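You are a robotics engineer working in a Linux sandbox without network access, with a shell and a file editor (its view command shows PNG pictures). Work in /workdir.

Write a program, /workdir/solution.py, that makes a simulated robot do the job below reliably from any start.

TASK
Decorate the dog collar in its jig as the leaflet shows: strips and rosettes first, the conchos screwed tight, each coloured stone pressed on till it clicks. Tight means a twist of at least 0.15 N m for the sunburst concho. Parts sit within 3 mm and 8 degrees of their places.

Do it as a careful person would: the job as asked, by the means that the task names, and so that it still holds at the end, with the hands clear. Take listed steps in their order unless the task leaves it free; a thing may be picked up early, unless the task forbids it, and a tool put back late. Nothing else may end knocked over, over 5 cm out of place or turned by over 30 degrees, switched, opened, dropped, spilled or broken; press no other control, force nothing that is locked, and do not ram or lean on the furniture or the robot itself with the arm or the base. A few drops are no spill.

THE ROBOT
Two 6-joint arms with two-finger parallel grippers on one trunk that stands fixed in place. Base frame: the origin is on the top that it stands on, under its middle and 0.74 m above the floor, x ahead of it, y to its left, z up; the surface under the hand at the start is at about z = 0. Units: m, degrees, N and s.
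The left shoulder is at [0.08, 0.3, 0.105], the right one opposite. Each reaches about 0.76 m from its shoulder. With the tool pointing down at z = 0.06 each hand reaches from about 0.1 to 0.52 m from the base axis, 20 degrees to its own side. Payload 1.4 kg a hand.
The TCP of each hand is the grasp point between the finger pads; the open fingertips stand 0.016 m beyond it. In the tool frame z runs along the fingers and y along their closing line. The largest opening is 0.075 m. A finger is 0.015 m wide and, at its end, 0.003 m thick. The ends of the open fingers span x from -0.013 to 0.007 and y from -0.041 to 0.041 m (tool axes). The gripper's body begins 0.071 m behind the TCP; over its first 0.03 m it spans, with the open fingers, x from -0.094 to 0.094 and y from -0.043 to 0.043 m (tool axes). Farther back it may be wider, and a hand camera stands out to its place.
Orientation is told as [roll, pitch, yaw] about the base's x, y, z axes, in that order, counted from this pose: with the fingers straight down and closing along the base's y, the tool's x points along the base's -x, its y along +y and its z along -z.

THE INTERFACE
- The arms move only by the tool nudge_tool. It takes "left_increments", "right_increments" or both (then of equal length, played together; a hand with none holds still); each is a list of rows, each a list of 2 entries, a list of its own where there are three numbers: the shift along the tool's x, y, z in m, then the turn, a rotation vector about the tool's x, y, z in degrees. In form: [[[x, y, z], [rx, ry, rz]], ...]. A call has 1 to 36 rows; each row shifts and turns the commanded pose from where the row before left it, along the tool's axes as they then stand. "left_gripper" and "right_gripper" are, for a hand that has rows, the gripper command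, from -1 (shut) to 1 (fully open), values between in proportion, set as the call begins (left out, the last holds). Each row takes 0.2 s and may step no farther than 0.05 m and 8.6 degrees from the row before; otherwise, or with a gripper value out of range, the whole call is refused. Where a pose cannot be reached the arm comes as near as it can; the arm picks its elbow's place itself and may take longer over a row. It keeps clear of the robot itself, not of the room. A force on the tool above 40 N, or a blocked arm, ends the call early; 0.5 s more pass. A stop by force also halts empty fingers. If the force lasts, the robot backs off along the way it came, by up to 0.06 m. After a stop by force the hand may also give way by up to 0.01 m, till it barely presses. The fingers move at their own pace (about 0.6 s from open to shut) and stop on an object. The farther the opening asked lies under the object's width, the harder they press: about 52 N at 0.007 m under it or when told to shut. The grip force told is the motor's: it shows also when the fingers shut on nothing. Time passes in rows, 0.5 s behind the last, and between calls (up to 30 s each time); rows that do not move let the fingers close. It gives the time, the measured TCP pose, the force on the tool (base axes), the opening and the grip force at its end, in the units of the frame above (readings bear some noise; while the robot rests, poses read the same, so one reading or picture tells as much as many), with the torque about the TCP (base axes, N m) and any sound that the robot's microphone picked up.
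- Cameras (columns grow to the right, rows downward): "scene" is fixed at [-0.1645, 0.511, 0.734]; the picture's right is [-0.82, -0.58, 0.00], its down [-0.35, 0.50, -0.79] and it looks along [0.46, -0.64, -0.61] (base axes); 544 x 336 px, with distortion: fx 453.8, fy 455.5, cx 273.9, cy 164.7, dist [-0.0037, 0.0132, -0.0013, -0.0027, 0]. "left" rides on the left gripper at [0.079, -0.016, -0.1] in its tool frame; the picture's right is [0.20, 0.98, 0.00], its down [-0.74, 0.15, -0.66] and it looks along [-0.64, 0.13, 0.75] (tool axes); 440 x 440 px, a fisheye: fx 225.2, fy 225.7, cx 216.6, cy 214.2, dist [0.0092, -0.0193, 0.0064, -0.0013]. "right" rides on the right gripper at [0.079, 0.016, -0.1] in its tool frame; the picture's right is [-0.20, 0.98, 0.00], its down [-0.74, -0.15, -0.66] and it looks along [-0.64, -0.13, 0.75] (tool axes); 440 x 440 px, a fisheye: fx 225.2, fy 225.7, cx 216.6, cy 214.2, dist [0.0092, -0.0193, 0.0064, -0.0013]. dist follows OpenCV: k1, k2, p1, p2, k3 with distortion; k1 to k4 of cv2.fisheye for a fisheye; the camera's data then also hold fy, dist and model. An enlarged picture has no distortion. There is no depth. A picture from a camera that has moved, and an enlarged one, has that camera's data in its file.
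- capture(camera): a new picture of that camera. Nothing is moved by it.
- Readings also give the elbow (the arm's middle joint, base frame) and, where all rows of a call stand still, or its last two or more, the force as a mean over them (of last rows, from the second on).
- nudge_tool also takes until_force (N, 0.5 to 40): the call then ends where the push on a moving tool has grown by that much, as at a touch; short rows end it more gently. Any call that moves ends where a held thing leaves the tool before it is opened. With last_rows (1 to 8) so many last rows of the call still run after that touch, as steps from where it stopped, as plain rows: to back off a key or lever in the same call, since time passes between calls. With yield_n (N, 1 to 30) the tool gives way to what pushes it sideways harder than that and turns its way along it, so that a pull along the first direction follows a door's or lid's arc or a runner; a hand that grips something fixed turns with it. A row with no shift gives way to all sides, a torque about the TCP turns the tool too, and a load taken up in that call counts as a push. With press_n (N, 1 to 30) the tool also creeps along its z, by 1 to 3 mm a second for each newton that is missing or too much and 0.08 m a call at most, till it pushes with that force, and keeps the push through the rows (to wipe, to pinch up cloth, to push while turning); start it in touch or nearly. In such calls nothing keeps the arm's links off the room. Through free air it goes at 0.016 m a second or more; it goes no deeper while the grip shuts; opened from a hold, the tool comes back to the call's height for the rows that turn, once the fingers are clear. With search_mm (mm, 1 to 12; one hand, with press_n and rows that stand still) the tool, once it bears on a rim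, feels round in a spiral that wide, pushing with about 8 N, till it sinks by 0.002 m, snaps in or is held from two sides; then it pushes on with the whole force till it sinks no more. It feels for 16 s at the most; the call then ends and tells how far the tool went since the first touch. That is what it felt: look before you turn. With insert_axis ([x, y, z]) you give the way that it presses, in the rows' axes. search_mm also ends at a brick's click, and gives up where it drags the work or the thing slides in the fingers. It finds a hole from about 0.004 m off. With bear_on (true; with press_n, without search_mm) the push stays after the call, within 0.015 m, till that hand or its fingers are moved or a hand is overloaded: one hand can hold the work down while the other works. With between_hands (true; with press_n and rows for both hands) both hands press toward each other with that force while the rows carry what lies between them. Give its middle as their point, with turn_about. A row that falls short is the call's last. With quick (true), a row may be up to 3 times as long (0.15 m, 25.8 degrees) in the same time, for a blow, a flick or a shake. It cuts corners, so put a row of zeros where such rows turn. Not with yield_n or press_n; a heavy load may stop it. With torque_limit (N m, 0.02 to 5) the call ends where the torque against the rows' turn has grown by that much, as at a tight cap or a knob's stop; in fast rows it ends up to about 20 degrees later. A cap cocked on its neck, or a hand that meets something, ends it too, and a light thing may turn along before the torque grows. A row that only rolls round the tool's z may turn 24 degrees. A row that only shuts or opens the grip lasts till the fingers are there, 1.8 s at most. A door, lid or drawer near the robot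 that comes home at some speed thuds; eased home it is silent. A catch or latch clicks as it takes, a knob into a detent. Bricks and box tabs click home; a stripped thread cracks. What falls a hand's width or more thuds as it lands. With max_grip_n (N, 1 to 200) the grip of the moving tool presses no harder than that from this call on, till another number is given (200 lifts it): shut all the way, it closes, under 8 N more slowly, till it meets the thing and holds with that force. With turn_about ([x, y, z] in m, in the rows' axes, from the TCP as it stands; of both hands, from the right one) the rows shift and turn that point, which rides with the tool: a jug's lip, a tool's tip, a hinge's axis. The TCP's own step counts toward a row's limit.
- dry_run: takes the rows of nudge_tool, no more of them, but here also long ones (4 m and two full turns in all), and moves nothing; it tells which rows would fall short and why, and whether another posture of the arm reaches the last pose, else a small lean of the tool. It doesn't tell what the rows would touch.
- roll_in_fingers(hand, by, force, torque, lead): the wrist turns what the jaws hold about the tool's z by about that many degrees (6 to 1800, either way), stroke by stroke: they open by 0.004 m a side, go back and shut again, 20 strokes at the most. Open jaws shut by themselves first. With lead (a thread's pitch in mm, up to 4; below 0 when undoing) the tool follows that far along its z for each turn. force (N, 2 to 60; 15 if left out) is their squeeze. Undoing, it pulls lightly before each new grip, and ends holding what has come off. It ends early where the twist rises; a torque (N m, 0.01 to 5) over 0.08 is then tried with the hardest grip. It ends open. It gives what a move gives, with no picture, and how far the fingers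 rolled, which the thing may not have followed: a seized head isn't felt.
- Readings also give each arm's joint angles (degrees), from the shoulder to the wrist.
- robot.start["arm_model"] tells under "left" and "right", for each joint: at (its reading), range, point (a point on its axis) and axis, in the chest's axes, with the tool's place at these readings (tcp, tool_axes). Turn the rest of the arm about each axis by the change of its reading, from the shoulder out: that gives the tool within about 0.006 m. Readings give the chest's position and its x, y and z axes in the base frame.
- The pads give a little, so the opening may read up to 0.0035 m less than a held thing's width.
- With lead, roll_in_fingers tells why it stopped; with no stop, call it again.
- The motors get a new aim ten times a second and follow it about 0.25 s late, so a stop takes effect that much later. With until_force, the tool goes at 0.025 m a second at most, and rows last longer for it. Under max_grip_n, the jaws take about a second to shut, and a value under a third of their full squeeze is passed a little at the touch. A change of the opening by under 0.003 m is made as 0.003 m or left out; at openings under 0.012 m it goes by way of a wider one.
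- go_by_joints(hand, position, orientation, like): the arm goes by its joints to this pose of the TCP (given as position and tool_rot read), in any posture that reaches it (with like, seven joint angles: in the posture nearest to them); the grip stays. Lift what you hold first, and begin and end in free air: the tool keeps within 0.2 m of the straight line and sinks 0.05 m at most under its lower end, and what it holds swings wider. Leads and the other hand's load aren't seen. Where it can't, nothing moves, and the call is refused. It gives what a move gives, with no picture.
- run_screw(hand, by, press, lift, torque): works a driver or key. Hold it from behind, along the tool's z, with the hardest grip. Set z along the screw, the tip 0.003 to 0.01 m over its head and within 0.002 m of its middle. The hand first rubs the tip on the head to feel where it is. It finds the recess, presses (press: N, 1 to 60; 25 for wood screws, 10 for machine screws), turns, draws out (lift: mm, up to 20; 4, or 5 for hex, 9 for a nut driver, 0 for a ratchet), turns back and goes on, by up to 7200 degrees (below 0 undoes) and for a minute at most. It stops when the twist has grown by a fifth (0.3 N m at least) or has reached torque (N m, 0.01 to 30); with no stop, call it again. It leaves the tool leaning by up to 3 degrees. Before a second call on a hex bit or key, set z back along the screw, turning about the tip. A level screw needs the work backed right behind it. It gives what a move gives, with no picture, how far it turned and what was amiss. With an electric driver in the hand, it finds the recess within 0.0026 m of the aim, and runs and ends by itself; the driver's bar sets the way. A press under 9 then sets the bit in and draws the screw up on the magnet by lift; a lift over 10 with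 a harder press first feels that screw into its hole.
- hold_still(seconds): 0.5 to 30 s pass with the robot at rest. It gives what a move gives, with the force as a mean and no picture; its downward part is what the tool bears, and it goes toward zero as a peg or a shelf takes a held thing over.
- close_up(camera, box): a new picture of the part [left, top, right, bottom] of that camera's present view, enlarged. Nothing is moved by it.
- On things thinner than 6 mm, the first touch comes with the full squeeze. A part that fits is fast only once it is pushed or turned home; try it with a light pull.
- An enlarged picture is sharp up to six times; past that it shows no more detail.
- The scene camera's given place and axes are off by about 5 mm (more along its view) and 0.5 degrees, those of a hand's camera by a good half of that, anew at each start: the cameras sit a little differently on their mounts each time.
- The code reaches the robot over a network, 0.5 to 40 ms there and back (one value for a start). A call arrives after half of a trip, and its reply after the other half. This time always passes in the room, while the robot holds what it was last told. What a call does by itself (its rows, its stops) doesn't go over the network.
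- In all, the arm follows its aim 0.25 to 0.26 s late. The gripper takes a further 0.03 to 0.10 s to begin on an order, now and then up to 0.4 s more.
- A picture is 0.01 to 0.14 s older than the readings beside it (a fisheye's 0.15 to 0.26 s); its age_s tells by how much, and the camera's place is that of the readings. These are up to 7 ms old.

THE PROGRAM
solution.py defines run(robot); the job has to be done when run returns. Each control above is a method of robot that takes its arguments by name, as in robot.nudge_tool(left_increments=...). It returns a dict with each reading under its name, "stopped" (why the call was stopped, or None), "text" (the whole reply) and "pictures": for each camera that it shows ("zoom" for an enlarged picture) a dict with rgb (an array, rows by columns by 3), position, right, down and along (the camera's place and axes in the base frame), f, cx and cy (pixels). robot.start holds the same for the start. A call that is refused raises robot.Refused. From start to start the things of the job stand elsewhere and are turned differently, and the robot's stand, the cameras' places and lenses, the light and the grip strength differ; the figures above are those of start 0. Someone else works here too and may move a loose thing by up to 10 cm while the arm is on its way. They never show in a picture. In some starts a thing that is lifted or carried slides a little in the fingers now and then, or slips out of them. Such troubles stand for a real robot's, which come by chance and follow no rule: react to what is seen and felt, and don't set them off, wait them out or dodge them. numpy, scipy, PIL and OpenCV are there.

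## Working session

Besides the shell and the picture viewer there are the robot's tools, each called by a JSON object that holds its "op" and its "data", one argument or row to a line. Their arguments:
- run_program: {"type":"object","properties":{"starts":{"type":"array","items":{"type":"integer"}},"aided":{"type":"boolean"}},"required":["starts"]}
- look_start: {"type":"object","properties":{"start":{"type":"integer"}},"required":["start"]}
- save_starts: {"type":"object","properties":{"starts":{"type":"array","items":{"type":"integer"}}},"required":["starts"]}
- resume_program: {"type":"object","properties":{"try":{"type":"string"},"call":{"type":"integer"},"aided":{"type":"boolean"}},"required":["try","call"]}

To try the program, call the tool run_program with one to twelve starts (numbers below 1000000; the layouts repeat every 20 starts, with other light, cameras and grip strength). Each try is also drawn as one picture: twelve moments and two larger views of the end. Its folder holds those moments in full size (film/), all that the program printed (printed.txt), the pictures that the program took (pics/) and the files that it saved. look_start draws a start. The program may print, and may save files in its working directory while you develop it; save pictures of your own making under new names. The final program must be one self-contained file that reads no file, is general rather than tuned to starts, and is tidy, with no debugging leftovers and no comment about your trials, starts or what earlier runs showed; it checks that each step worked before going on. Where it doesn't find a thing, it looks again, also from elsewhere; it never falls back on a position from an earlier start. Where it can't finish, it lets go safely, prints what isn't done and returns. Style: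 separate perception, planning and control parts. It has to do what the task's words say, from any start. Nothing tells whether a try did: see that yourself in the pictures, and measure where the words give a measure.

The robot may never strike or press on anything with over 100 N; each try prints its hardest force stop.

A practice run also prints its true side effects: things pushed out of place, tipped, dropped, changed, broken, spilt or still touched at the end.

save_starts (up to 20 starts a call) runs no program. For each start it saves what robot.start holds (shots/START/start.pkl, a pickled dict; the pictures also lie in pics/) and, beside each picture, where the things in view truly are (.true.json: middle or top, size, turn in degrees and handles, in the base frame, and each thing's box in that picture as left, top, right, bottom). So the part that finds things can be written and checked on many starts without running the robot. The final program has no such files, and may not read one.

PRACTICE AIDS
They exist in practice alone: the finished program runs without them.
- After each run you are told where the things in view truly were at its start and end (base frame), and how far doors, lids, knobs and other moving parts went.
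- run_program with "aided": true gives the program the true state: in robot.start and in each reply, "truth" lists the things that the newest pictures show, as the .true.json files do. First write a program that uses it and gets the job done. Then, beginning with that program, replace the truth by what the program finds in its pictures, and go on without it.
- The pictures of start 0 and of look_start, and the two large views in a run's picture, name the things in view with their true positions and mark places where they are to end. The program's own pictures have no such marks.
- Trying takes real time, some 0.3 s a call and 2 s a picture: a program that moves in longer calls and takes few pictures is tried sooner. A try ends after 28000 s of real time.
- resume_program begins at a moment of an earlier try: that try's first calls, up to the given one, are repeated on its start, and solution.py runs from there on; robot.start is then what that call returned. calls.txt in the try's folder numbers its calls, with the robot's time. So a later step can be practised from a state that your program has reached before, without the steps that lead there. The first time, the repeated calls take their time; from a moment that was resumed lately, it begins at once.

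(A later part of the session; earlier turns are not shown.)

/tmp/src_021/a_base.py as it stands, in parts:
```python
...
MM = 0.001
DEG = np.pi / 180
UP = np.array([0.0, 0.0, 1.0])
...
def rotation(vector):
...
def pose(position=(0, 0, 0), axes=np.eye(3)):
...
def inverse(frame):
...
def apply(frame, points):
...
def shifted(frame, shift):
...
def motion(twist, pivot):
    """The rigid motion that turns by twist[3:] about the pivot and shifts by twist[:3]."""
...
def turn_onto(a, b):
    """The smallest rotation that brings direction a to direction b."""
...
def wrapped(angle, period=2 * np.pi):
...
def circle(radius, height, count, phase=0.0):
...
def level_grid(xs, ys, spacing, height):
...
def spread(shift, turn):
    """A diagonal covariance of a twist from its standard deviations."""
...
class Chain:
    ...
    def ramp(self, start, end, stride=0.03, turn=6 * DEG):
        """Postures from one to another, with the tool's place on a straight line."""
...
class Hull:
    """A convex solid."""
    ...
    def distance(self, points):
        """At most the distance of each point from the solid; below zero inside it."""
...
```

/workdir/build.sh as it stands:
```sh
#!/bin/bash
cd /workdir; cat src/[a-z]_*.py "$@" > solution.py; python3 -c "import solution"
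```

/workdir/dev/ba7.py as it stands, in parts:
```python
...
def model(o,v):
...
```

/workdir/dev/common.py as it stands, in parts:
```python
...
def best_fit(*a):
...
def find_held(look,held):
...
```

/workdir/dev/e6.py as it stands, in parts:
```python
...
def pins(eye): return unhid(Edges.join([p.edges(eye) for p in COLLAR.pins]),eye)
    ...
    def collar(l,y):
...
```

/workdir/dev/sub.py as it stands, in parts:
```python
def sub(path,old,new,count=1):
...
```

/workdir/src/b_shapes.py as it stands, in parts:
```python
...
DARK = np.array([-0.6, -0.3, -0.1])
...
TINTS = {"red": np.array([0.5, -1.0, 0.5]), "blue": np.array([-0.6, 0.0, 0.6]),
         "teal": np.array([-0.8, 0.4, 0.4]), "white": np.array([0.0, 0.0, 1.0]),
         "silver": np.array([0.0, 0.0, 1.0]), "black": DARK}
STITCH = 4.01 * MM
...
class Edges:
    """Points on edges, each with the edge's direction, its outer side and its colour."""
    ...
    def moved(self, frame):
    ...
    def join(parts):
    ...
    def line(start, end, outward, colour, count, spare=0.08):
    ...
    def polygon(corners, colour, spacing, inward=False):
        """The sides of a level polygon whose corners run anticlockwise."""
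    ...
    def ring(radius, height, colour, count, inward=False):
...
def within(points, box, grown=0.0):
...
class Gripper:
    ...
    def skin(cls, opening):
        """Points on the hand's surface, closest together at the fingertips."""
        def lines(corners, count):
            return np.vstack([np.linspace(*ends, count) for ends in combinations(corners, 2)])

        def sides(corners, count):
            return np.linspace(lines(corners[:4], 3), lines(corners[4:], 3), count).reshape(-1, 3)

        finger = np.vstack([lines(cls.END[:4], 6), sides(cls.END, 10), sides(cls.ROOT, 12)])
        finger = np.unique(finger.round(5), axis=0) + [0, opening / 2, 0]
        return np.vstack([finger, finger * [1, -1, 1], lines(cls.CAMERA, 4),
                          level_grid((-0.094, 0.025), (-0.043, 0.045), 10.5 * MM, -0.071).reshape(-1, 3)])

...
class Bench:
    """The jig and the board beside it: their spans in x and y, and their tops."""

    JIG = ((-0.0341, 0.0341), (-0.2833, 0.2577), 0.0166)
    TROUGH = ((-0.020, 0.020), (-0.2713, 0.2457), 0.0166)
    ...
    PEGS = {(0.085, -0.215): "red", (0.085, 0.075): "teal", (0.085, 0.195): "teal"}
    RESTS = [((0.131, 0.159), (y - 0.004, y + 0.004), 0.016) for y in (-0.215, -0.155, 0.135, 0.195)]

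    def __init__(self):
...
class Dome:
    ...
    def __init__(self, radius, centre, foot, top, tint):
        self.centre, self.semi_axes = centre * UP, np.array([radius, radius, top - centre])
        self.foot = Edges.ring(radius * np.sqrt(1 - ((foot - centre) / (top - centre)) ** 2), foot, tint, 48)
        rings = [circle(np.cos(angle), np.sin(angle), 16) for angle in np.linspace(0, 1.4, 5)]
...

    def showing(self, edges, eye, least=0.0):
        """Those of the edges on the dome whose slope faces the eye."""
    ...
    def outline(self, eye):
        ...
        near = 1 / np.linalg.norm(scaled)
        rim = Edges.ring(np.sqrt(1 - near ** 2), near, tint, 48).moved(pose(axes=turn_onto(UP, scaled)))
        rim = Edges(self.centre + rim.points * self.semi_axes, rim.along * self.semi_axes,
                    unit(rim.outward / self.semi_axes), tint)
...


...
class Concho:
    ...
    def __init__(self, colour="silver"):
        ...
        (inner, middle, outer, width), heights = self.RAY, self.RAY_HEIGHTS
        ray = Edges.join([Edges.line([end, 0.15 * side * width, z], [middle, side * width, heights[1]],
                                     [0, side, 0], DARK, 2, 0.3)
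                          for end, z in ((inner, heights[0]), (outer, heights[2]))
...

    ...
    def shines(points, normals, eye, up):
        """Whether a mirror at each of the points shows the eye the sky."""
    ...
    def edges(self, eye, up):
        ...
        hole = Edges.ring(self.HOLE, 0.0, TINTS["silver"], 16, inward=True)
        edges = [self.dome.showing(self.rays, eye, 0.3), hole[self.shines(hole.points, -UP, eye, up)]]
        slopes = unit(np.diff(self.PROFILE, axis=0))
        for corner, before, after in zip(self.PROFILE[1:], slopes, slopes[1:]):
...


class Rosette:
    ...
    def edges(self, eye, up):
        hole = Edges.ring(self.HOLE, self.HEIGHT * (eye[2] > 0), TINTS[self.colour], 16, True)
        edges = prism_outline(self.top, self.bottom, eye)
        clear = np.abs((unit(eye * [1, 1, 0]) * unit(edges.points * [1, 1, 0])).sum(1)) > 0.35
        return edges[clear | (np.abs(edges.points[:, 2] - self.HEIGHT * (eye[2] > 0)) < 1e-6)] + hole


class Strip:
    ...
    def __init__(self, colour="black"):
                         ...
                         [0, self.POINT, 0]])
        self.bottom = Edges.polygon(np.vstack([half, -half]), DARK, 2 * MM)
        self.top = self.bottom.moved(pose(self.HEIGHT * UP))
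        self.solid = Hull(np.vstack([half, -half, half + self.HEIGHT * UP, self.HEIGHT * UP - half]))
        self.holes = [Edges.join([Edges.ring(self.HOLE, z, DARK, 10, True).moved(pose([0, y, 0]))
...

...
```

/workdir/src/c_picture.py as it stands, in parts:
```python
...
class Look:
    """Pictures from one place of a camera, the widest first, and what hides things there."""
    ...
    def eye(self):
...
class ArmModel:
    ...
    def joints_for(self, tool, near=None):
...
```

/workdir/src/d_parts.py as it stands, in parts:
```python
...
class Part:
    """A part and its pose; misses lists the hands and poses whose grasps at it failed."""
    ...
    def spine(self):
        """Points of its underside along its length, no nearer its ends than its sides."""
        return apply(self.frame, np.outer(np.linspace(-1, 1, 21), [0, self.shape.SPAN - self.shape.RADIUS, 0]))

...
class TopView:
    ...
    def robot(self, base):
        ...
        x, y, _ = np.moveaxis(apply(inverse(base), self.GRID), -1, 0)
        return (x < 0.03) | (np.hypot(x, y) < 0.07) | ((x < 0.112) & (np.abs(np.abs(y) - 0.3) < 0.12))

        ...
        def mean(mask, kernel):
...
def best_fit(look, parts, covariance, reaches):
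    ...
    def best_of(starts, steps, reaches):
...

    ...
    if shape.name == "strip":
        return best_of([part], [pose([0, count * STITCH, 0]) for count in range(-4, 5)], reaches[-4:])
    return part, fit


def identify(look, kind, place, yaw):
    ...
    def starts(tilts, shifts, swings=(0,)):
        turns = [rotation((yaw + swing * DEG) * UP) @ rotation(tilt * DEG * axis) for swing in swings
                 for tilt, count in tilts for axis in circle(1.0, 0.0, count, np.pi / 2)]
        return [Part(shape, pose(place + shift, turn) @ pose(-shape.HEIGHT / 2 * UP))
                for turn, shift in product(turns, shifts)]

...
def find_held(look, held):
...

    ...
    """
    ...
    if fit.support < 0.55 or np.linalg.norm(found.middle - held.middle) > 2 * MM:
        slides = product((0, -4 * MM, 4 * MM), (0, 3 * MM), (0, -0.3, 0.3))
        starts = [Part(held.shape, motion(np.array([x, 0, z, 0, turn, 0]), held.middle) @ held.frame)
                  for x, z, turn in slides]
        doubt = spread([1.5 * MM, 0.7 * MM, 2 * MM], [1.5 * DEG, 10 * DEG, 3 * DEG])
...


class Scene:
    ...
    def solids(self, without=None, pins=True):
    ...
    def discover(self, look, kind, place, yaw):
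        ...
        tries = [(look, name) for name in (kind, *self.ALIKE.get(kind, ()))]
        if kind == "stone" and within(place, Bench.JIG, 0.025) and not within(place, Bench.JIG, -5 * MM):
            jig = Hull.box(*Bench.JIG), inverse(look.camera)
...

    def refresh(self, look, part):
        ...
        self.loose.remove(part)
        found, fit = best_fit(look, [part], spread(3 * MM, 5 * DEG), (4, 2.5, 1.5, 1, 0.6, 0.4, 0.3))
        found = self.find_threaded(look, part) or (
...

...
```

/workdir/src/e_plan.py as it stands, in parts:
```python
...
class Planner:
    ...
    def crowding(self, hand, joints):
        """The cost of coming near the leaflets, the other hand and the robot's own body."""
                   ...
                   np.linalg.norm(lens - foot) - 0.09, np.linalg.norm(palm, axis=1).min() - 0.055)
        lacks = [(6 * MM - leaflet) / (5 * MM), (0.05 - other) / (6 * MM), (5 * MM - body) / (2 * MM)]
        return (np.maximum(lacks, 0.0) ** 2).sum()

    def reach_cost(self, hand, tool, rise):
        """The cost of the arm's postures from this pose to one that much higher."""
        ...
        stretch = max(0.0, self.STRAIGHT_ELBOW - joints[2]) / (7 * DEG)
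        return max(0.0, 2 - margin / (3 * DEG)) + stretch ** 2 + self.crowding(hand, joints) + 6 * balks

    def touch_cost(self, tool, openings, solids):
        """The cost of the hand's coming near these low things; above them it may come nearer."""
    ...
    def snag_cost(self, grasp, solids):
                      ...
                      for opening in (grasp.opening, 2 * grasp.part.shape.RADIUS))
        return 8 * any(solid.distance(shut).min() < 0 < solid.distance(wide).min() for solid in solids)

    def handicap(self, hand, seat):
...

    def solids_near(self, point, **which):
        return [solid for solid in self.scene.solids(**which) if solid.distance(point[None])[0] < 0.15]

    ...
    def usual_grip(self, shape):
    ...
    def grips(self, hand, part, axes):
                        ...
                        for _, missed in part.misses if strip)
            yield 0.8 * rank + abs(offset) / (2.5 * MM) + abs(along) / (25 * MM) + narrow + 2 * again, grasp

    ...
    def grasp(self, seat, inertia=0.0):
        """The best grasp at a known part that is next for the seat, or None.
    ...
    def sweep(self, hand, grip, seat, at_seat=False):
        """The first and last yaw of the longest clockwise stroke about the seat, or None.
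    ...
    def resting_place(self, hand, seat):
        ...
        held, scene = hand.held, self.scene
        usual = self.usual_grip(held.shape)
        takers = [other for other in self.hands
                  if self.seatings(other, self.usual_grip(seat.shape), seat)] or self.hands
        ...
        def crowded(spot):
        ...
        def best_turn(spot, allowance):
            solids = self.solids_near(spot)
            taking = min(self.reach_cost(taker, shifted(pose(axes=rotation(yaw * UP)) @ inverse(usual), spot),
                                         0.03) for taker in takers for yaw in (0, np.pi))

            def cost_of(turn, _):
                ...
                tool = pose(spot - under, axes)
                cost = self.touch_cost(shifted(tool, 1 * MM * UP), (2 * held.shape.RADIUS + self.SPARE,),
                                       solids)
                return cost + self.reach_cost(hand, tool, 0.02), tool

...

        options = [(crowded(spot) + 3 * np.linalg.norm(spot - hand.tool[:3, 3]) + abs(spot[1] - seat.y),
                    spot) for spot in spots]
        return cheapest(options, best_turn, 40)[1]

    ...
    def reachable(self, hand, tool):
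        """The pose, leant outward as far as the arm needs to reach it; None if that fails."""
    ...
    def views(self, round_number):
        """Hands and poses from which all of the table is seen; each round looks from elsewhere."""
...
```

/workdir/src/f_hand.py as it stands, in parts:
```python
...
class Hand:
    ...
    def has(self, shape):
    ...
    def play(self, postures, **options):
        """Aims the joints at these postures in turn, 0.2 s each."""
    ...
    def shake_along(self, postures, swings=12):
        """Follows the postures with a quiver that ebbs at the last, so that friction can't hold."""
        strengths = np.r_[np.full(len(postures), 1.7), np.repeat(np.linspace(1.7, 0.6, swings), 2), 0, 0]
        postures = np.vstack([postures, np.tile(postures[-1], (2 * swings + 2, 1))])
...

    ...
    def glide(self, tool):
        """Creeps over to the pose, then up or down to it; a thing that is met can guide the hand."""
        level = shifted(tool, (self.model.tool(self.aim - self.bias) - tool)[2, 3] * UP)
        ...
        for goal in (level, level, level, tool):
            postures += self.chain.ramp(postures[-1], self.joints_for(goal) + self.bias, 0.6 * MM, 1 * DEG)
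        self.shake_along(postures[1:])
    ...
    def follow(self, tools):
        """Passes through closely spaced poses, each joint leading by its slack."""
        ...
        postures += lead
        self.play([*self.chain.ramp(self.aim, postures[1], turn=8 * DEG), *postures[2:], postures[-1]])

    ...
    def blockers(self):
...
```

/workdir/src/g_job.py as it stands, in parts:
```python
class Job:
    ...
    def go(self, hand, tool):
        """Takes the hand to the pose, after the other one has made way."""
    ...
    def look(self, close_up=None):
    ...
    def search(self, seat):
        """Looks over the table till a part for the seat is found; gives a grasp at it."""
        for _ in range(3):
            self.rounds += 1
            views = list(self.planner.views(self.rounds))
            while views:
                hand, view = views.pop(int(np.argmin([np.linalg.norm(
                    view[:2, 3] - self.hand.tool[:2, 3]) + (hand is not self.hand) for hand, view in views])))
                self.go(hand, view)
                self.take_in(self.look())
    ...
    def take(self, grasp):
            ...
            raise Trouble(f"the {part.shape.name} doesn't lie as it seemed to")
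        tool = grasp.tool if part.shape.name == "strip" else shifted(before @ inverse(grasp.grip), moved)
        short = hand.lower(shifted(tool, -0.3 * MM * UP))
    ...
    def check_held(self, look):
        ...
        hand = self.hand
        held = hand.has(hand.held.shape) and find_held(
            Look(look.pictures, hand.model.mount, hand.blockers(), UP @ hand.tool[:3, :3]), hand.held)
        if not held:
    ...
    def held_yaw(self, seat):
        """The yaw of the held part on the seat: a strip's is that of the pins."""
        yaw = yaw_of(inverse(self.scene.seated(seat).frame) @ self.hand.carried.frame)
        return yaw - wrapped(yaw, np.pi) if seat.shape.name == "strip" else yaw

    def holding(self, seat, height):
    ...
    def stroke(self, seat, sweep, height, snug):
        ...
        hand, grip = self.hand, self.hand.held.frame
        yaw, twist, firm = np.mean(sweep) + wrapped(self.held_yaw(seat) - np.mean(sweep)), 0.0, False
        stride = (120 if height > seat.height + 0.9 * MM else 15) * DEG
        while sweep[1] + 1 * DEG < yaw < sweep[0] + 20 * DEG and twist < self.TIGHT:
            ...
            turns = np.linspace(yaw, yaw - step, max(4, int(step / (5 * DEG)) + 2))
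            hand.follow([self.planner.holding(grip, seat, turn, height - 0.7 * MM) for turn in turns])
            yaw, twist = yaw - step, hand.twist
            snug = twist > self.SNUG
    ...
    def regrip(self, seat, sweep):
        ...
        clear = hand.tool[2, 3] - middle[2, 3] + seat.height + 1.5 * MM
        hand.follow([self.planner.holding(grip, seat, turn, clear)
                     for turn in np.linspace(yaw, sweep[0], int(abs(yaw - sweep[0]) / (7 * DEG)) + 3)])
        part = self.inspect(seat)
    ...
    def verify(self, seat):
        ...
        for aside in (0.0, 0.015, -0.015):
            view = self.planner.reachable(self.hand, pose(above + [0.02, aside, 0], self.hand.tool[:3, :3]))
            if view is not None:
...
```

```bash
cd /workdir/dev && cat > e30.py <<'EOF'
from sub import *
# --- b
sub('b','''        return np.vstack([finger, finger * [1, -1, 1], lines(cls.CAMERA, 4),
                          level_grid((-0.094, 0.025), (-0.043, 0.045), 10.5 * MM, -0.071).reshape(-1, 3)])''',
'''        palm = level_grid((-0.094, 0.025), (-0.043, 0.045), 10.5 * MM, -0.071).reshape(-1, 3)
        return np.vstack([finger, finger * [1, -1, 1], lines(cls.CAMERA, 4), palm])''')
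sub('b','''    RESTS = [((0.131, 0.159), (y - 0.004, y + 0.004), 0.016) for y in (-0.215, -0.155, 0.135, 0.195)]''',
'''    RESTS = [((0.131, 0.159), (y - 0.004, y + 0.004), 0.016)
             for y in (-0.215, -0.155, 0.135, 0.195)]''')
sub('b','''        self.foot = Edges.ring(radius * np.sqrt(1 - ((foot - centre) / (top - centre)) ** 2), foot, tint, 48)''',
'''        narrowing = np.sqrt(1 - ((foot - centre) / (top - centre)) ** 2)
        self.foot = Edges.ring(radius * narrowing, foot, tint, 48)''')
sub('b','''        rim = Edges.ring(np.sqrt(1 - near ** 2), near, tint, 48).moved(pose(axes=turn_onto(UP, scaled)))''',
'''        rim = Edges.ring(np.sqrt(1 - near ** 2), near, tint, 48)
        rim = rim.moved(pose(axes=turn_onto(UP, scaled)))''')
sub('b','''        ray = Edges.join([Edges.line([end, 0.15 * side * width, z], [middle, side * width, heights[1]],
                                     [0, side, 0], DARK, 2, 0.3)''',
'''        ray = Edges.join([Edges.line([end, 0.15 * side * width, z],
                                     [middle, side * width, heights[1]], [0, side, 0], DARK, 2, 0.3)''')
sub('b','''        edges = [self.dome.showing(self.rays, eye, 0.3), hole[self.shines(hole.points, -UP, eye, up)]]''',
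'''        edges = [self.dome.showing(self.rays, eye, 0.3),
                 hole[self.shines(hole.points, -UP, eye, up)]]''')
sub('b','''        hole = Edges.ring(self.HOLE, self.HEIGHT * (eye[2] > 0), TINTS[self.colour], 16, True)
''','''        face = self.HEIGHT * (eye[2] > 0)
        hole = Edges.ring(self.HOLE, face, TINTS[self.colour], 16, inward=True)
''')
sub('b','''edges.points[:, 2] - self.HEIGHT * (eye[2] > 0)) < 1e-6)]''','''edges.points[:, 2] - face) < 1e-6)]''')
sub('b','''        self.bottom = Edges.polygon(np.vstack([half, -half]), DARK, 2 * MM)''','''        corners = np.vstack([half, -half])
        self.bottom = Edges.polygon(corners, DARK, 2 * MM)''')
sub('b','''Hull(np.vstack([half, -half, half + self.HEIGHT * UP, self.HEIGHT * UP - half]))''','''Hull(np.vstack([corners, corners + self.HEIGHT * UP]))''')
# --- d
sub('d','''        return apply(self.frame, np.outer(np.linspace(-1, 1, 21), [0, self.shape.SPAN - self.shape.RADIUS, 0]))''',
'''        half = [0, self.shape.SPAN - self.shape.RADIUS, 0]
        return apply(self.frame, np.outer(np.linspace(-1, 1, 21), half))''')
sub('d','''        return (x < 0.03) | (np.hypot(x, y) < 0.07) | ((x < 0.112) & (np.abs(np.abs(y) - 0.3) < 0.12))''',
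'''        feet = (x < 0.112) & (np.abs(np.abs(y) - 0.3) < 0.12)
        return (x < 0.03) | (np.hypot(x, y) < 0.07) | feet''')
sub('d','''        return best_of([part], [pose([0, count * STITCH, 0]) for count in range(-4, 5)], reaches[-4:])''',
'''        slides = [pose([0, count * STITCH, 0]) for count in range(-4, 5)]
        return best_of([part], slides, reaches[-4:])''')
sub('d','''        turns = [rotation((yaw + swing * DEG) * UP) @ rotation(tilt * DEG * axis) for swing in swings
                 for tilt, count in tilts for axis in circle(1.0, 0.0, count, np.pi / 2)]''',
'''        turns = [rotation((yaw + swing * DEG) * UP) @ rotation(tilt * DEG * axis)
                 for swing in swings for tilt, count in tilts
                 for axis in circle(1.0, 0.0, count, np.pi / 2)]''')
sub('d','''        slides = product((0, -4 * MM, 4 * MM), (0, 3 * MM), (0, -0.3, 0.3))
        starts = [Part(held.shape, motion(np.array([x, 0, z, 0, turn, 0]), held.middle) @ held.frame)
                  for x, z, turn in slides]''',
'''        slides = [motion(np.array([x * MM, 0, z * MM, 0, turn, 0]), held.middle)
                  for x, z, turn in product((0, -4, 4), (0, 3), (0, -0.3, 0.3))]
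        starts = [Part(held.shape, slide @ held.frame) for slide in slides]''')
sub('d','''        if kind == "stone" and within(place, Bench.JIG, 0.025) and not within(place, Bench.JIG, -5 * MM):''',
'''        beside_jig = within(place, Bench.JIG, 0.025) and not within(place, Bench.JIG, -5 * MM)
        if kind == "stone" and beside_jig:''')
sub('d','''        found, fit = best_fit(look, [part], spread(3 * MM, 5 * DEG), (4, 2.5, 1.5, 1, 0.6, 0.4, 0.3))''',
'''        doubt = spread(3 * MM, 5 * DEG)
        found, fit = best_fit(look, [part], doubt, (4, 2.5, 1.5, 1, 0.6, 0.4, 0.3))''')
# --- e
sub('e','''        lacks = [(6 * MM - leaflet) / (5 * MM), (0.05 - other) / (6 * MM), (5 * MM - body) / (2 * MM)]''',
'''        lacks = [(6 * MM - leaflet) / (5 * MM), (0.05 - other) / (6 * MM),
                 (5 * MM - body) / (2 * MM)]''')
sub('e','''        return max(0.0, 2 - margin / (3 * DEG)) + stretch ** 2 + self.crowding(hand, joints) + 6 * balks''',
'''        cramp = max(0.0, 2 - margin / (3 * DEG))
        return cramp + stretch ** 2 + self.crowding(hand, joints) + 6 * balks''')
sub('e','''        return 8 * any(solid.distance(shut).min() < 0 < solid.distance(wide).min() for solid in solids)''',
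'''        return 8 * any(solid.distance(shut).min() < 0 < solid.distance(wide).min()
                       for solid in solids)''')
sub('e','''        return [solid for solid in self.scene.solids(**which) if solid.distance(point[None])[0] < 0.15]''',
'''        return [solid for solid in self.scene.solids(without)
                if solid.distance(point[None])[0] < 0.15]''')
sub('e','def solids_near(self, point, **which):','def solids_near(self, point, without=None):')
sub('e','''            yield 0.8 * rank + abs(offset) / (2.5 * MM) + abs(along) / (25 * MM) + narrow + 2 * again, grasp''',
'''            off_middle = abs(offset) / (2.5 * MM) + abs(along) / (25 * MM)
            yield 0.8 * rank + off_middle + narrow + 2 * again, grasp''')
sub('e','''            taking = min(self.reach_cost(taker, shifted(pose(axes=rotation(yaw * UP)) @ inverse(usual), spot),
                                         0.03) for taker in takers for yaw in (0, np.pi))''',
'''            grasps = [pose(spot, rotation(yaw * UP)) @ inverse(usual) for yaw in (0, np.pi)]
            taking = min(self.reach_cost(taker, tool, 0.03) for taker in takers for tool in grasps)''')
sub('e','''                cost = self.touch_cost(shifted(tool, 1 * MM * UP), (2 * held.shape.RADIUS + self.SPARE,),
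                                       solids)''',
'''                cost = self.touch_cost(shifted(tool, 1 * MM * UP), (opening,), solids)''')
sub('e','''        usual = self.usual_grip(held.shape)
        takers''','''        usual, opening = self.usual_grip(held.shape), 2 * held.shape.RADIUS + self.SPARE
        takers''')
sub('e','''        options = [(crowded(spot) + 3 * np.linalg.norm(spot - hand.tool[:3, 3]) + abs(spot[1] - seat.y),
                    spot) for spot in spots]''',
'''        ways = 3 * np.linalg.norm(spots - hand.tool[:3, 3], axis=1) + np.abs(spots[:, 1] - seat.y)
        options = [(crowded(spot) + way, spot) for spot, way in zip(spots, ways)]''')
# --- f
sub('f','''        strengths = np.r_[np.full(len(postures), 1.7), np.repeat(np.linspace(1.7, 0.6, swings), 2), 0, 0]''',
'''        ebb = np.repeat(np.linspace(1.7, 0.6, swings), 2)
        strengths = np.r_[np.full(len(postures), 1.7), ebb, 0, 0]''')
sub('f','''"""Creeps over to the pose, then up or down to it; a thing that is met can guide the hand."""''',
'''"""Creeps over to the pose, then up or down to it; what it meets can guide the hand."""''')
sub('f','''            postures += self.chain.ramp(postures[-1], self.joints_for(goal) + self.bias, 0.6 * MM, 1 * DEG)''',
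'''            aim = self.joints_for(goal) + self.bias
            postures += self.chain.ramp(postures[-1], aim, 0.6 * MM, 1 * DEG)''')
sub('f','''        self.play([*self.chain.ramp(self.aim, postures[1], turn=8 * DEG), *postures[2:], postures[-1]])''',
'''        onset = self.chain.ramp(self.aim, postures[1], turn=8 * DEG)
        self.play([*onset, *postures[2:], postures[-1]])''')
# --- g
sub('g','''        """Looks over the table till a part for the seat is found; gives a grasp at it."""
''','''        """Looks over the table till a part for the seat is found; gives a grasp at it."""
        def way_to(option):
            hand, view = option
            return np.linalg.norm((view - self.hand.tool)[:2, 3]) + (hand is not self.hand)

''')
sub('g','''                hand, view = views.pop(int(np.argmin([np.linalg.norm(
                    view[:2, 3] - self.hand.tool[:2, 3]) + (hand is not self.hand) for hand, view in views])))
                self.go(hand, view)''','''                views.sort(key=way_to)
                self.go(*views.pop(0))''')
sub('g','''        tool = grasp.tool if part.shape.name == "strip" else shifted(before @ inverse(grasp.grip), moved)''',
'''        round_part = part.shape.name != "strip"
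        tool = shifted(before @ inverse(grasp.grip), moved) if round_part else grasp.tool''')
sub('g','''        held = hand.has(hand.held.shape) and find_held(
            Look(look.pictures, hand.model.mount, hand.blockers(), UP @ hand.tool[:3, :3]), hand.held)''',
'''        from_hand = Look(look.pictures, hand.model.mount, hand.blockers(), UP @ hand.tool[:3, :3])
        held = hand.has(hand.held.shape) and find_held(from_hand, hand.held)''')
sub('g','''        yaw, twist, firm = np.mean(sweep) + wrapped(self.held_yaw(seat) - np.mean(sweep)), 0.0, False
''','''        yaw = np.mean(sweep) + wrapped(self.held_yaw(seat) - np.mean(sweep))
        twist, firm = 0.0, False
''')
sub('g','''            hand.follow([self.planner.holding(grip, seat, turn, height - 0.7 * MM) for turn in turns])''',
'''            hand.follow([self.planner.holding(grip, seat, turn, height - 0.7 * MM)
                         for turn in turns])''')
sub('g','''        hand.follow([self.planner.holding(grip, seat, turn, clear)
                     for turn in np.linspace(yaw, sweep[0], int(abs(yaw - sweep[0]) / (7 * DEG)) + 3)])''',
'''        turns = np.linspace(yaw, sweep[0], int(abs(yaw - sweep[0]) / (7 * DEG)) + 3)
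        hand.follow([self.planner.holding(grip, seat, turn, clear) for turn in turns])''')
sub('g','''            view = self.planner.reachable(self.hand, pose(above + [0.02, aside, 0], self.hand.tool[:3, :3]))''',
'''            view = pose(above + [0.02, aside, 0], self.hand.tool[:3, :3])
            view = self.planner.reachable(self.hand, view)''')
# rosette yaw
sub('g','''        """The yaw of the held part on the seat: a strip's is that of the pins."""''','''        """The yaw of the held part on the seat; a strip's or rosette's is squared to it."""''')
sub('g','''        return yaw - wrapped(yaw, np.pi) if seat.shape.name == "strip" else yaw''','''        return yaw if seat.base else yaw - wrapped(yaw, seat.shape.period)''')
EOF
python3 e30.py && cd .. && grep -n "pins=\|solids(" src/*.py; awk 'length>100{print FILENAME":"FNR": "$0}' src/*.py; cat dev/b11.py | head -40
```

```text
src/d_parts.py:340:    def solids(self, without=None, pins=True):
src/d_parts.py:424:        under = min(self.solids(), key=misfit)
src/e_plan.py:153:        return [solid for solid in self.scene.solids(without)
src/e_plan.py:330:            room = min(solid.distance(spot + length + 3 * MM * UP).min() for solid in scene.solids()
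from common import *
for run in runs('026_*')+runs('027_*'):
    o=origin(run); seqs={}
    for k in stream(run):
        for t in k['truth'] or []:
            if 'rosette' in t['name'] and 'centre' in t:
                c=(np.array(t['centre'])-o)/MM
                if abs(c[0])<4 and c[2]<17:
                    s=seqs.setdefault(round(c[1]/54),[]); d=round(wrapped(t['yaw'],22.5))
                    if not s or abs(wrapped(s[-1][1]-d,22.5))>1.4: s.append((k['n'],d))
    print(run[4:],*[' '.join('%d:%d'%x for x in s)+' |' for s in seqs.values()])
```

```bash
cd /workdir/dev && python3 - <<'EOF'
from sub import *
sub('d','''    def solids(self, without=None, pins=True):
        spikes = self.bench.spikes + [pin.solid.moved(self.collar_pose)
                                      for pin in self.collar.pins if pins]''','''    def solids(self, without=None):
        spikes = self.bench.spikes + [pin.solid.moved(self.collar_pose) for pin in self.collar.pins]''')
EOF
cd .. && ./build.sh dev/trace.py && cd dev && timeout 500 python3 b11.py
```

```text
start101 131:0 214:2 222:0 233:2 307:0 334:2 341:0 351:2 381:0 | 163:0 404:3 | 190:0 501:2 |
start102 164:0 321:2 | 194:0 406:2 | 219:0 |
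start103 190:-1 | 217:0 | 241:0 |
start105 184:0 | 221:0 | 249:0 |
start106 288:0 | 320:0 535:2 558:10 | 345:0 |
start107 140:0 | 169:0 | 197:-1 |
start108 137:-1 | 164:0 | 193:0 |
start109 136:-1 | 163:0 | 189:0 |
start86
start87 175:1 | 207:0 | 231:1 |
start94 136:-1 | 163:0 | 190:1 |
start96 147:0 | 173:0 344:2 381:0 391:2 432:0 461:2 525:0 635:2 712:0 | 201:0 |
start110 165:0 | 199:0 | 228:0 |
start111 132:0 | 165:0 | 210:0 447:-2 479:0 548:-2 |
start112 139:0 234:7 244:9 264:-8 274:4 297:-10 | 177:0 | 204:0 529:2 |
start113 139:0 247:-2 | 164:0 | 187:1 247:-1 473:3 |
start115 136:-2 265:0 301:-2 | 163:0 370:3 392:9 | 200:1 |
start116 139:1 | 175:-10 222:-8 373:-6 417:-4 442:-6 | 226:0 |
start118
start119 161:10 | 189:0 | 219:0 |
start120 167:0 | 196:0 | 264:0 |
start125 133:0 | 168:-1 | 195:0 |
start126 136:0 | 163:0 398:-8 | 190:1 497:3 |
start128 138:-1 | 166:0 343:2 354:0 387:2 429:0 454:2 461:0 472:2 505:0 530:2 548:0 581:2 | 195:0 461:2 |
```

```bash
cd /workdir/runs && ls -d 026_*106 027_* | head -20; for x in "026_start106 500 565" "027_start115 335 400" "027_start126 360 402" "027_start112 205 300"; do set -- $x; echo == $1; awk -v a=$2 -v b=$3 '$1>=a && $1<=b' $1/verbose.txt | grep -E "stroke|on concho|PART|DONE|TROUBLE|settle" | cut -c1-150; done
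```

```text
026_start106
027_start110
027_start111
027_start112
027_start113
027_start115
027_start116
027_start118
027_start119
027_start120
027_start125
027_start126
027_start128
== 026_start106
501   stroke h=20.0 [-2, 6, 8] 0.0261
505   on concho [ 0.1 -0.0  2.3  0.2 -0.0 16.0] 0.67
506   settle [-0.5  0.6  0.2  0.1  0.0  0.1] F [ 1.3  0.5 -0.5] q [7, 13, 6, -11, -3, -10] [-3, -17, -5, 5, 0, 6]
511   stroke h=19.4 [-3, 9, 8] 0.0254
515   on concho [ 0.2 -0.0  1.9  0.2  0.1  1.5] 0.70
516   settle [-0.2 -1.4  0.1 -0.1  0.0 -0.1] F [ 0.5 -1.1 -1.2] q [0, -3, 31, -2, 4, -4] [-2, -9, -15, 4, -1, 5]
521   stroke h=19.0 [-2, 6, 8] 0.0261
525   on concho [ 0.2 -0.1  1.4  0.2 -0.2 17.9] 0.71
526   settle [-0.6 -0.5 -0.6 -0.1  0.0  0.0] F [-0.4 -0.1 -0.9] q [8, 10, 26, -3, 3, -1] [-4, -9, -19, 3, -2, 3]
531   stroke h=18.5 [-3, 8, 6] 0.0254
535   on concho [ 0.2 -0.0  0.9  0.1  0.0  2.0] 0.73
536   settle [ 0.4  0.1  0.2  0.1 -0.0  0.1] F [-0.1 -0.2 -0.2] q [0, 6, 19, -7, 3, -14] [-2, -8, -19, 5, -2, 8]
554   stroke h=18.0 [-3, 5, 6, 8, 7, 8, 4, 6, 6, 9, 4, 6, 8, 4, 4, 3] 0.0261
558   on concho [ 0.2 -0.0  0.4  0.1 -0.1 18.5] 0.72
559   settle [ 0.5 -0.2 -0.0  0.1  0.1 -0.0] F [-1.0 -3.7 -1.5] q [-9, 2, 27, -14, -6, -14] [2, -6, -22, 8, 1, 10]
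== 027_start115
335   settle [-0.2  0.5 -0.2 -0.1 -0.0  0.1] F [ 0.3 -1.3  0.6] q [6, 22, -6, 14, 2, -9] [-1, -13, -5, -7, 2, 8]
337   PART at [-0.6  1.0 25.0] tilt 0.4
341   PART at [ 0.1 -0.1 20.4] tilt 0.3
344   stroke h=19.1 225 [5, 9] 0.0259
348   on concho [ 0.1 -0.0  2.8  0.3 -0.2 -0.5] 0.73
349   settle [ 0.6  0.3  0.4 -0.0 -0.3 -0.1] F [0.4 1.7 0.7] q [5, 17, -8, 7, 23, 2] [-3, -14, 0, -7, -8, 4]
354   stroke h=19.9 240 [-3, 5, 3] 0.0262
359   on concho [ 0.1 -0.0  2.2 -0.0 -0.0  0.5] 0.76
360   settle [-0.3 -0.2 -0.8 -0.1  0.0  0.0] F [-0.1 -0.6 -0.6] q [7, 21, 8, 1, 11, 0] [-4, -17, -3, -5, -9, 2]
365   stroke h=19.3 240 [0, 3, 4] 0.0262
370   on concho [ 0.0 -0.1  1.6  0.0 -0.2  1.5] 0.72
371   settle [ 0.5 -0.1  0.5  0.2  0.0  0.0] F [0.6 1.4 0.1] q [-6, 2, 12, -4, 3, -17] [0, -11, -7, -1, -7, 8]
376   stroke h=18.7 240 [-3, 3, 5] 0.0259
381   on concho [ 0.1 -0.0  1.2  0.3 -0.0  2.3] 0.73
382   settle [ 0.1  0.2 -0.0  0.3 -0.2 -0.0] F [0.5 1.3 0.3] q [3, -11, 42, -43, 15, -4] [-1, -2, -21, 16, -10, 7]
387   stroke h=18.3 240 [1, 10, 4] 0.0259
392   on concho [ 0.1 -0.0  0.7  0.2  0.0  3.9] 0.76
393   settle [-0.1 -0.1 -0.9 -0.1 -0.1  0.0] F [0.8 0.2 0.1] q [10, 8, 36, -34, 27, -2] [-5, -4, -27, 23, -17, 5]
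== 027_start126
361   stroke h=19.0 225 [-2, 10, 4] 0.026
365   on concho [  0.2  -0.1   1.4  -0.1  -0.4 -11.1] 0.72
366   settle [ 0.0 -0.2  1.0  0.1 -0.1 -0.0] F [ 0.6 -0.6  0.5] q [3, -2, 16, -4, 17, 4] [-1, -9, -13, 4, -12, 0]
371   stroke h=18.5 225 [-1, 3, 4] 0.0256
375   on concho [ 0.1 -0.1  0.8  0.1 -0.1  1.9] 0.73
376   settle [-0.6  0.1  0.1 -0.1  0.1 -0.1] F [ 0.5 -0.9 -0.6] q [7, 25, -14, 25, 5, 19] [-4, -15, -2, -8, -9, -7]
394   stroke h=17.9 225 [-1, 3, 4, 5, 3, 5, 4, 4, 7, 9, 6, 9, 1, 0, 6, 2] 0.026
398   on concho [ 0.1 -0.1  0.4 -0.1  0.0 -9.3] 0.72
399   settle [-0.8 -1.1 -1.2 -0.2  0.3  0.1] F [-0.4 -1.3 -0.4] q [1, 23, 14, 22, -10, -1] [-2, -18, -7, -13, -2, -4]
== 027_start112
210   settle [-0.6 -0.4  0.3 -0.0  0.0 -0.2] F [-1.3 -0.8 -2.0] q [-4, -1, 18, 16, 5, 15] [3, -7, -10, -12, -5, -5]
220   PART at [ 2.7 -1.7 36.3] tilt 1.3
220   on concho None 0.00
221   settle [ 0.2  0.5 -0.2  0.1  0.1 -0.0] F [-0.8 -1.5 -0.2] q [-7, 16, 1, 8, -6, 2] [5, -11, -7, -10, 0, -3]
223   PART at [-0.5  1.2 24.9] tilt 0.4
227   PART at [ 0.1 -0.1 20.5] tilt 0.5
230   stroke h=19.1 225 [5, 8] 0.0255
234   on concho [ 0.1 -0.0  2.8  0.2 -0.2 19.6] 0.67
235   settle [-0.5  0.7 -0.6  0.1 -0.0  0.2] F [0.1 1.2 0.3] q [5, 12, 19, -13, -2, -2] [1, -11, -11, -1, 0, -1]
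240   stroke h=19.9 225 [-3, 6, 2] 0.0255
244   on concho [ 0.1 -0.1  2.4  0.3 -0.3  2.5] 0.69
245   settle [ 0.3  0.8  0.6  0.0 -0.0  0.1] F [ 0.0  0.3 -0.6] q [0, 20, -17, 16, 1, -13] [1, -14, 0, -7, 0, 4]
250   stroke h=19.5 225 [1, 5, 6] 0.0263
254   on concho [ 0.1 -0.1  1.8  0.2 -0.2 19.9] 0.70
255   settle [-0.2 -0.7 -0.4 -0.1 -0.0 -0.1] F [-0.2 -1.6 -1.1] q [1, 11, 14, 4, 5, 4] [0, -13, -6, -6, -2, 1]
260   stroke h=18.9 225 [-1, 5, 4] 0.0255
264   on concho [ 0.1 -0.0  1.3  0.2 -0.2  2.4] 0.70
265   settle [-0.5  1.0 -0.1  0.1  0.1  0.1] F [ 1.0  1.4 -0.5] q [6, 20, -5, 1, -12, -1] [-2, -16, -1, -4, 4, 1]
270   stroke h=18.4 225 [2, 5, 7] 0.0263
274   on concho [  0.1  -0.1   0.8  -0.0  -0.1 -10.0] 0.70
275   settle [ 0.1 -0.0  0.6  0.2 -0.1 -0.1] F [-0.3  0.3  0.1] q [4, -3, 17, -16, 4, 13] [-3, -8, -8, 4, 1, -5]
293   stroke h=17.9 225 [-3, 8, 5, 6, 5, 6, 7, 2, 5, 7, 9, 7, 8, 7, 5, 5] 0.0255
297   on concho [ 0.1 -0.1  0.3  0.3 -0.2  2.2] 0.68
298   settle [ 0.6  1.2  0.4  0.0 -0.1  0.1] F [0.2 1.0 0.3] q [3, 29, -33, 10, 3, -6] [-3, -16, 9, -2, -1, 0]
```

```bash
cd /workdir && ./build.sh dev/trace.py && N=40 timeout 500 python3 dev/smoke.py 0 | tail -8; tail -5 verbose.txt; awk 'length>100{print FILENAME":"FNR": "$0}' src/*.py; mkdir -p dev/old/src_028 && cp src/*.py dev/old/src_028/
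```

```text
smoke ok
```

```bash
cd /workdir && cat dev/smoke.py; ls -la verbose.txt dev/verbose.txt /tmp/verbose.txt 2>/dev/null
```

```text
"""Runs solution.py against a stand-in robot: exact kinematics, perception replaced by an oracle."""
import sys,os,pickle,runpy,numpy as np,time
os.makedirs('/tmp/smoke',exist_ok=True); os.chdir('/tmp/smoke')
G={}; exec(compile(open('/workdir/solution.py').read(),'solution.py','exec'),G); globals().update({k:v for k,v in G.items() if k[0]!='_' and k!='print'})
start=pickle.load(open('/workdir/shots/%s/start.pkl'%(sys.argv[1] if len(sys.argv)>1 else 0),'rb'))
class Robot:
    class Refused(Exception): pass
    def __init__(s):
        s.start=start; s.r=dict(start); s.ch={h:Chain(start,h) for h in HANDS}; s.n=0
        s.q={h:np.array(start[h+'_joint angles'])[Chain.JOINTS]*DEG for h in HANDS}; s.T={h:s.ch[h].forward(s.q[h]) for h in HANDS}
    def reply(s,h=None):
        s.n+=1
        if s.n>int(os.environ.get('N',60)): raise SystemExit('smoke ok')
        if h:
            q=s.ch[h].backward(s.T[h],s.q[h]); s.q[h]=s.q[h] if q is None else q; a=np.zeros(7); a[Chain.JOINTS]=s.q[h]/DEG
            s.r[h+'_joint angles']=a.tolist(); s.r[h+'_position']=s.T[h][:3,3].tolist(); s.r[h+'_tool_rot']=Rotation.from_matrix(s.T[h][:3,:3]@TOOL_DOWN).as_euler('xyz',degrees=True).tolist()
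        return dict(s.r,stopped=None,text='',pictures=dict(start['pictures'],zoom=dict(start['pictures']['left'],model=None,dist=None)))
    def go_by_joints(s,hand,position,orientation,like=None):
        s.T[hand]=pose(position,Rotation.from_euler('xyz',orientation,degrees=True).as_matrix()@TOOL_DOWN); return s.reply(hand)
    def nudge_tool(s,**k):
        h='left' if 'left_increments' in k else 'right'; assert 1<=len(k[h+'_increments'])<=36
        for t,r in k[h+'_increments']:
            assert np.linalg.norm(t)<=.05 and (np.linalg.norm(r)<=8.6 or np.linalg.norm(r[:2])<1e-3),(t,r)
            s.T[h]=s.T[h]@pose(t,rotation(np.array(r)*DEG))
        if h+'_gripper' in k: s.r[h+'_opening']=(k[h+'_gripper']+1)/2*.075
        return s.reply(h)
    def capture(s,camera): return s.reply()
    def close_up(s,camera,box): return s.reply()
G['run'](Robot())
-rw-r--r-- 1 agent agent 0 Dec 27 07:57 verbose.txt
```

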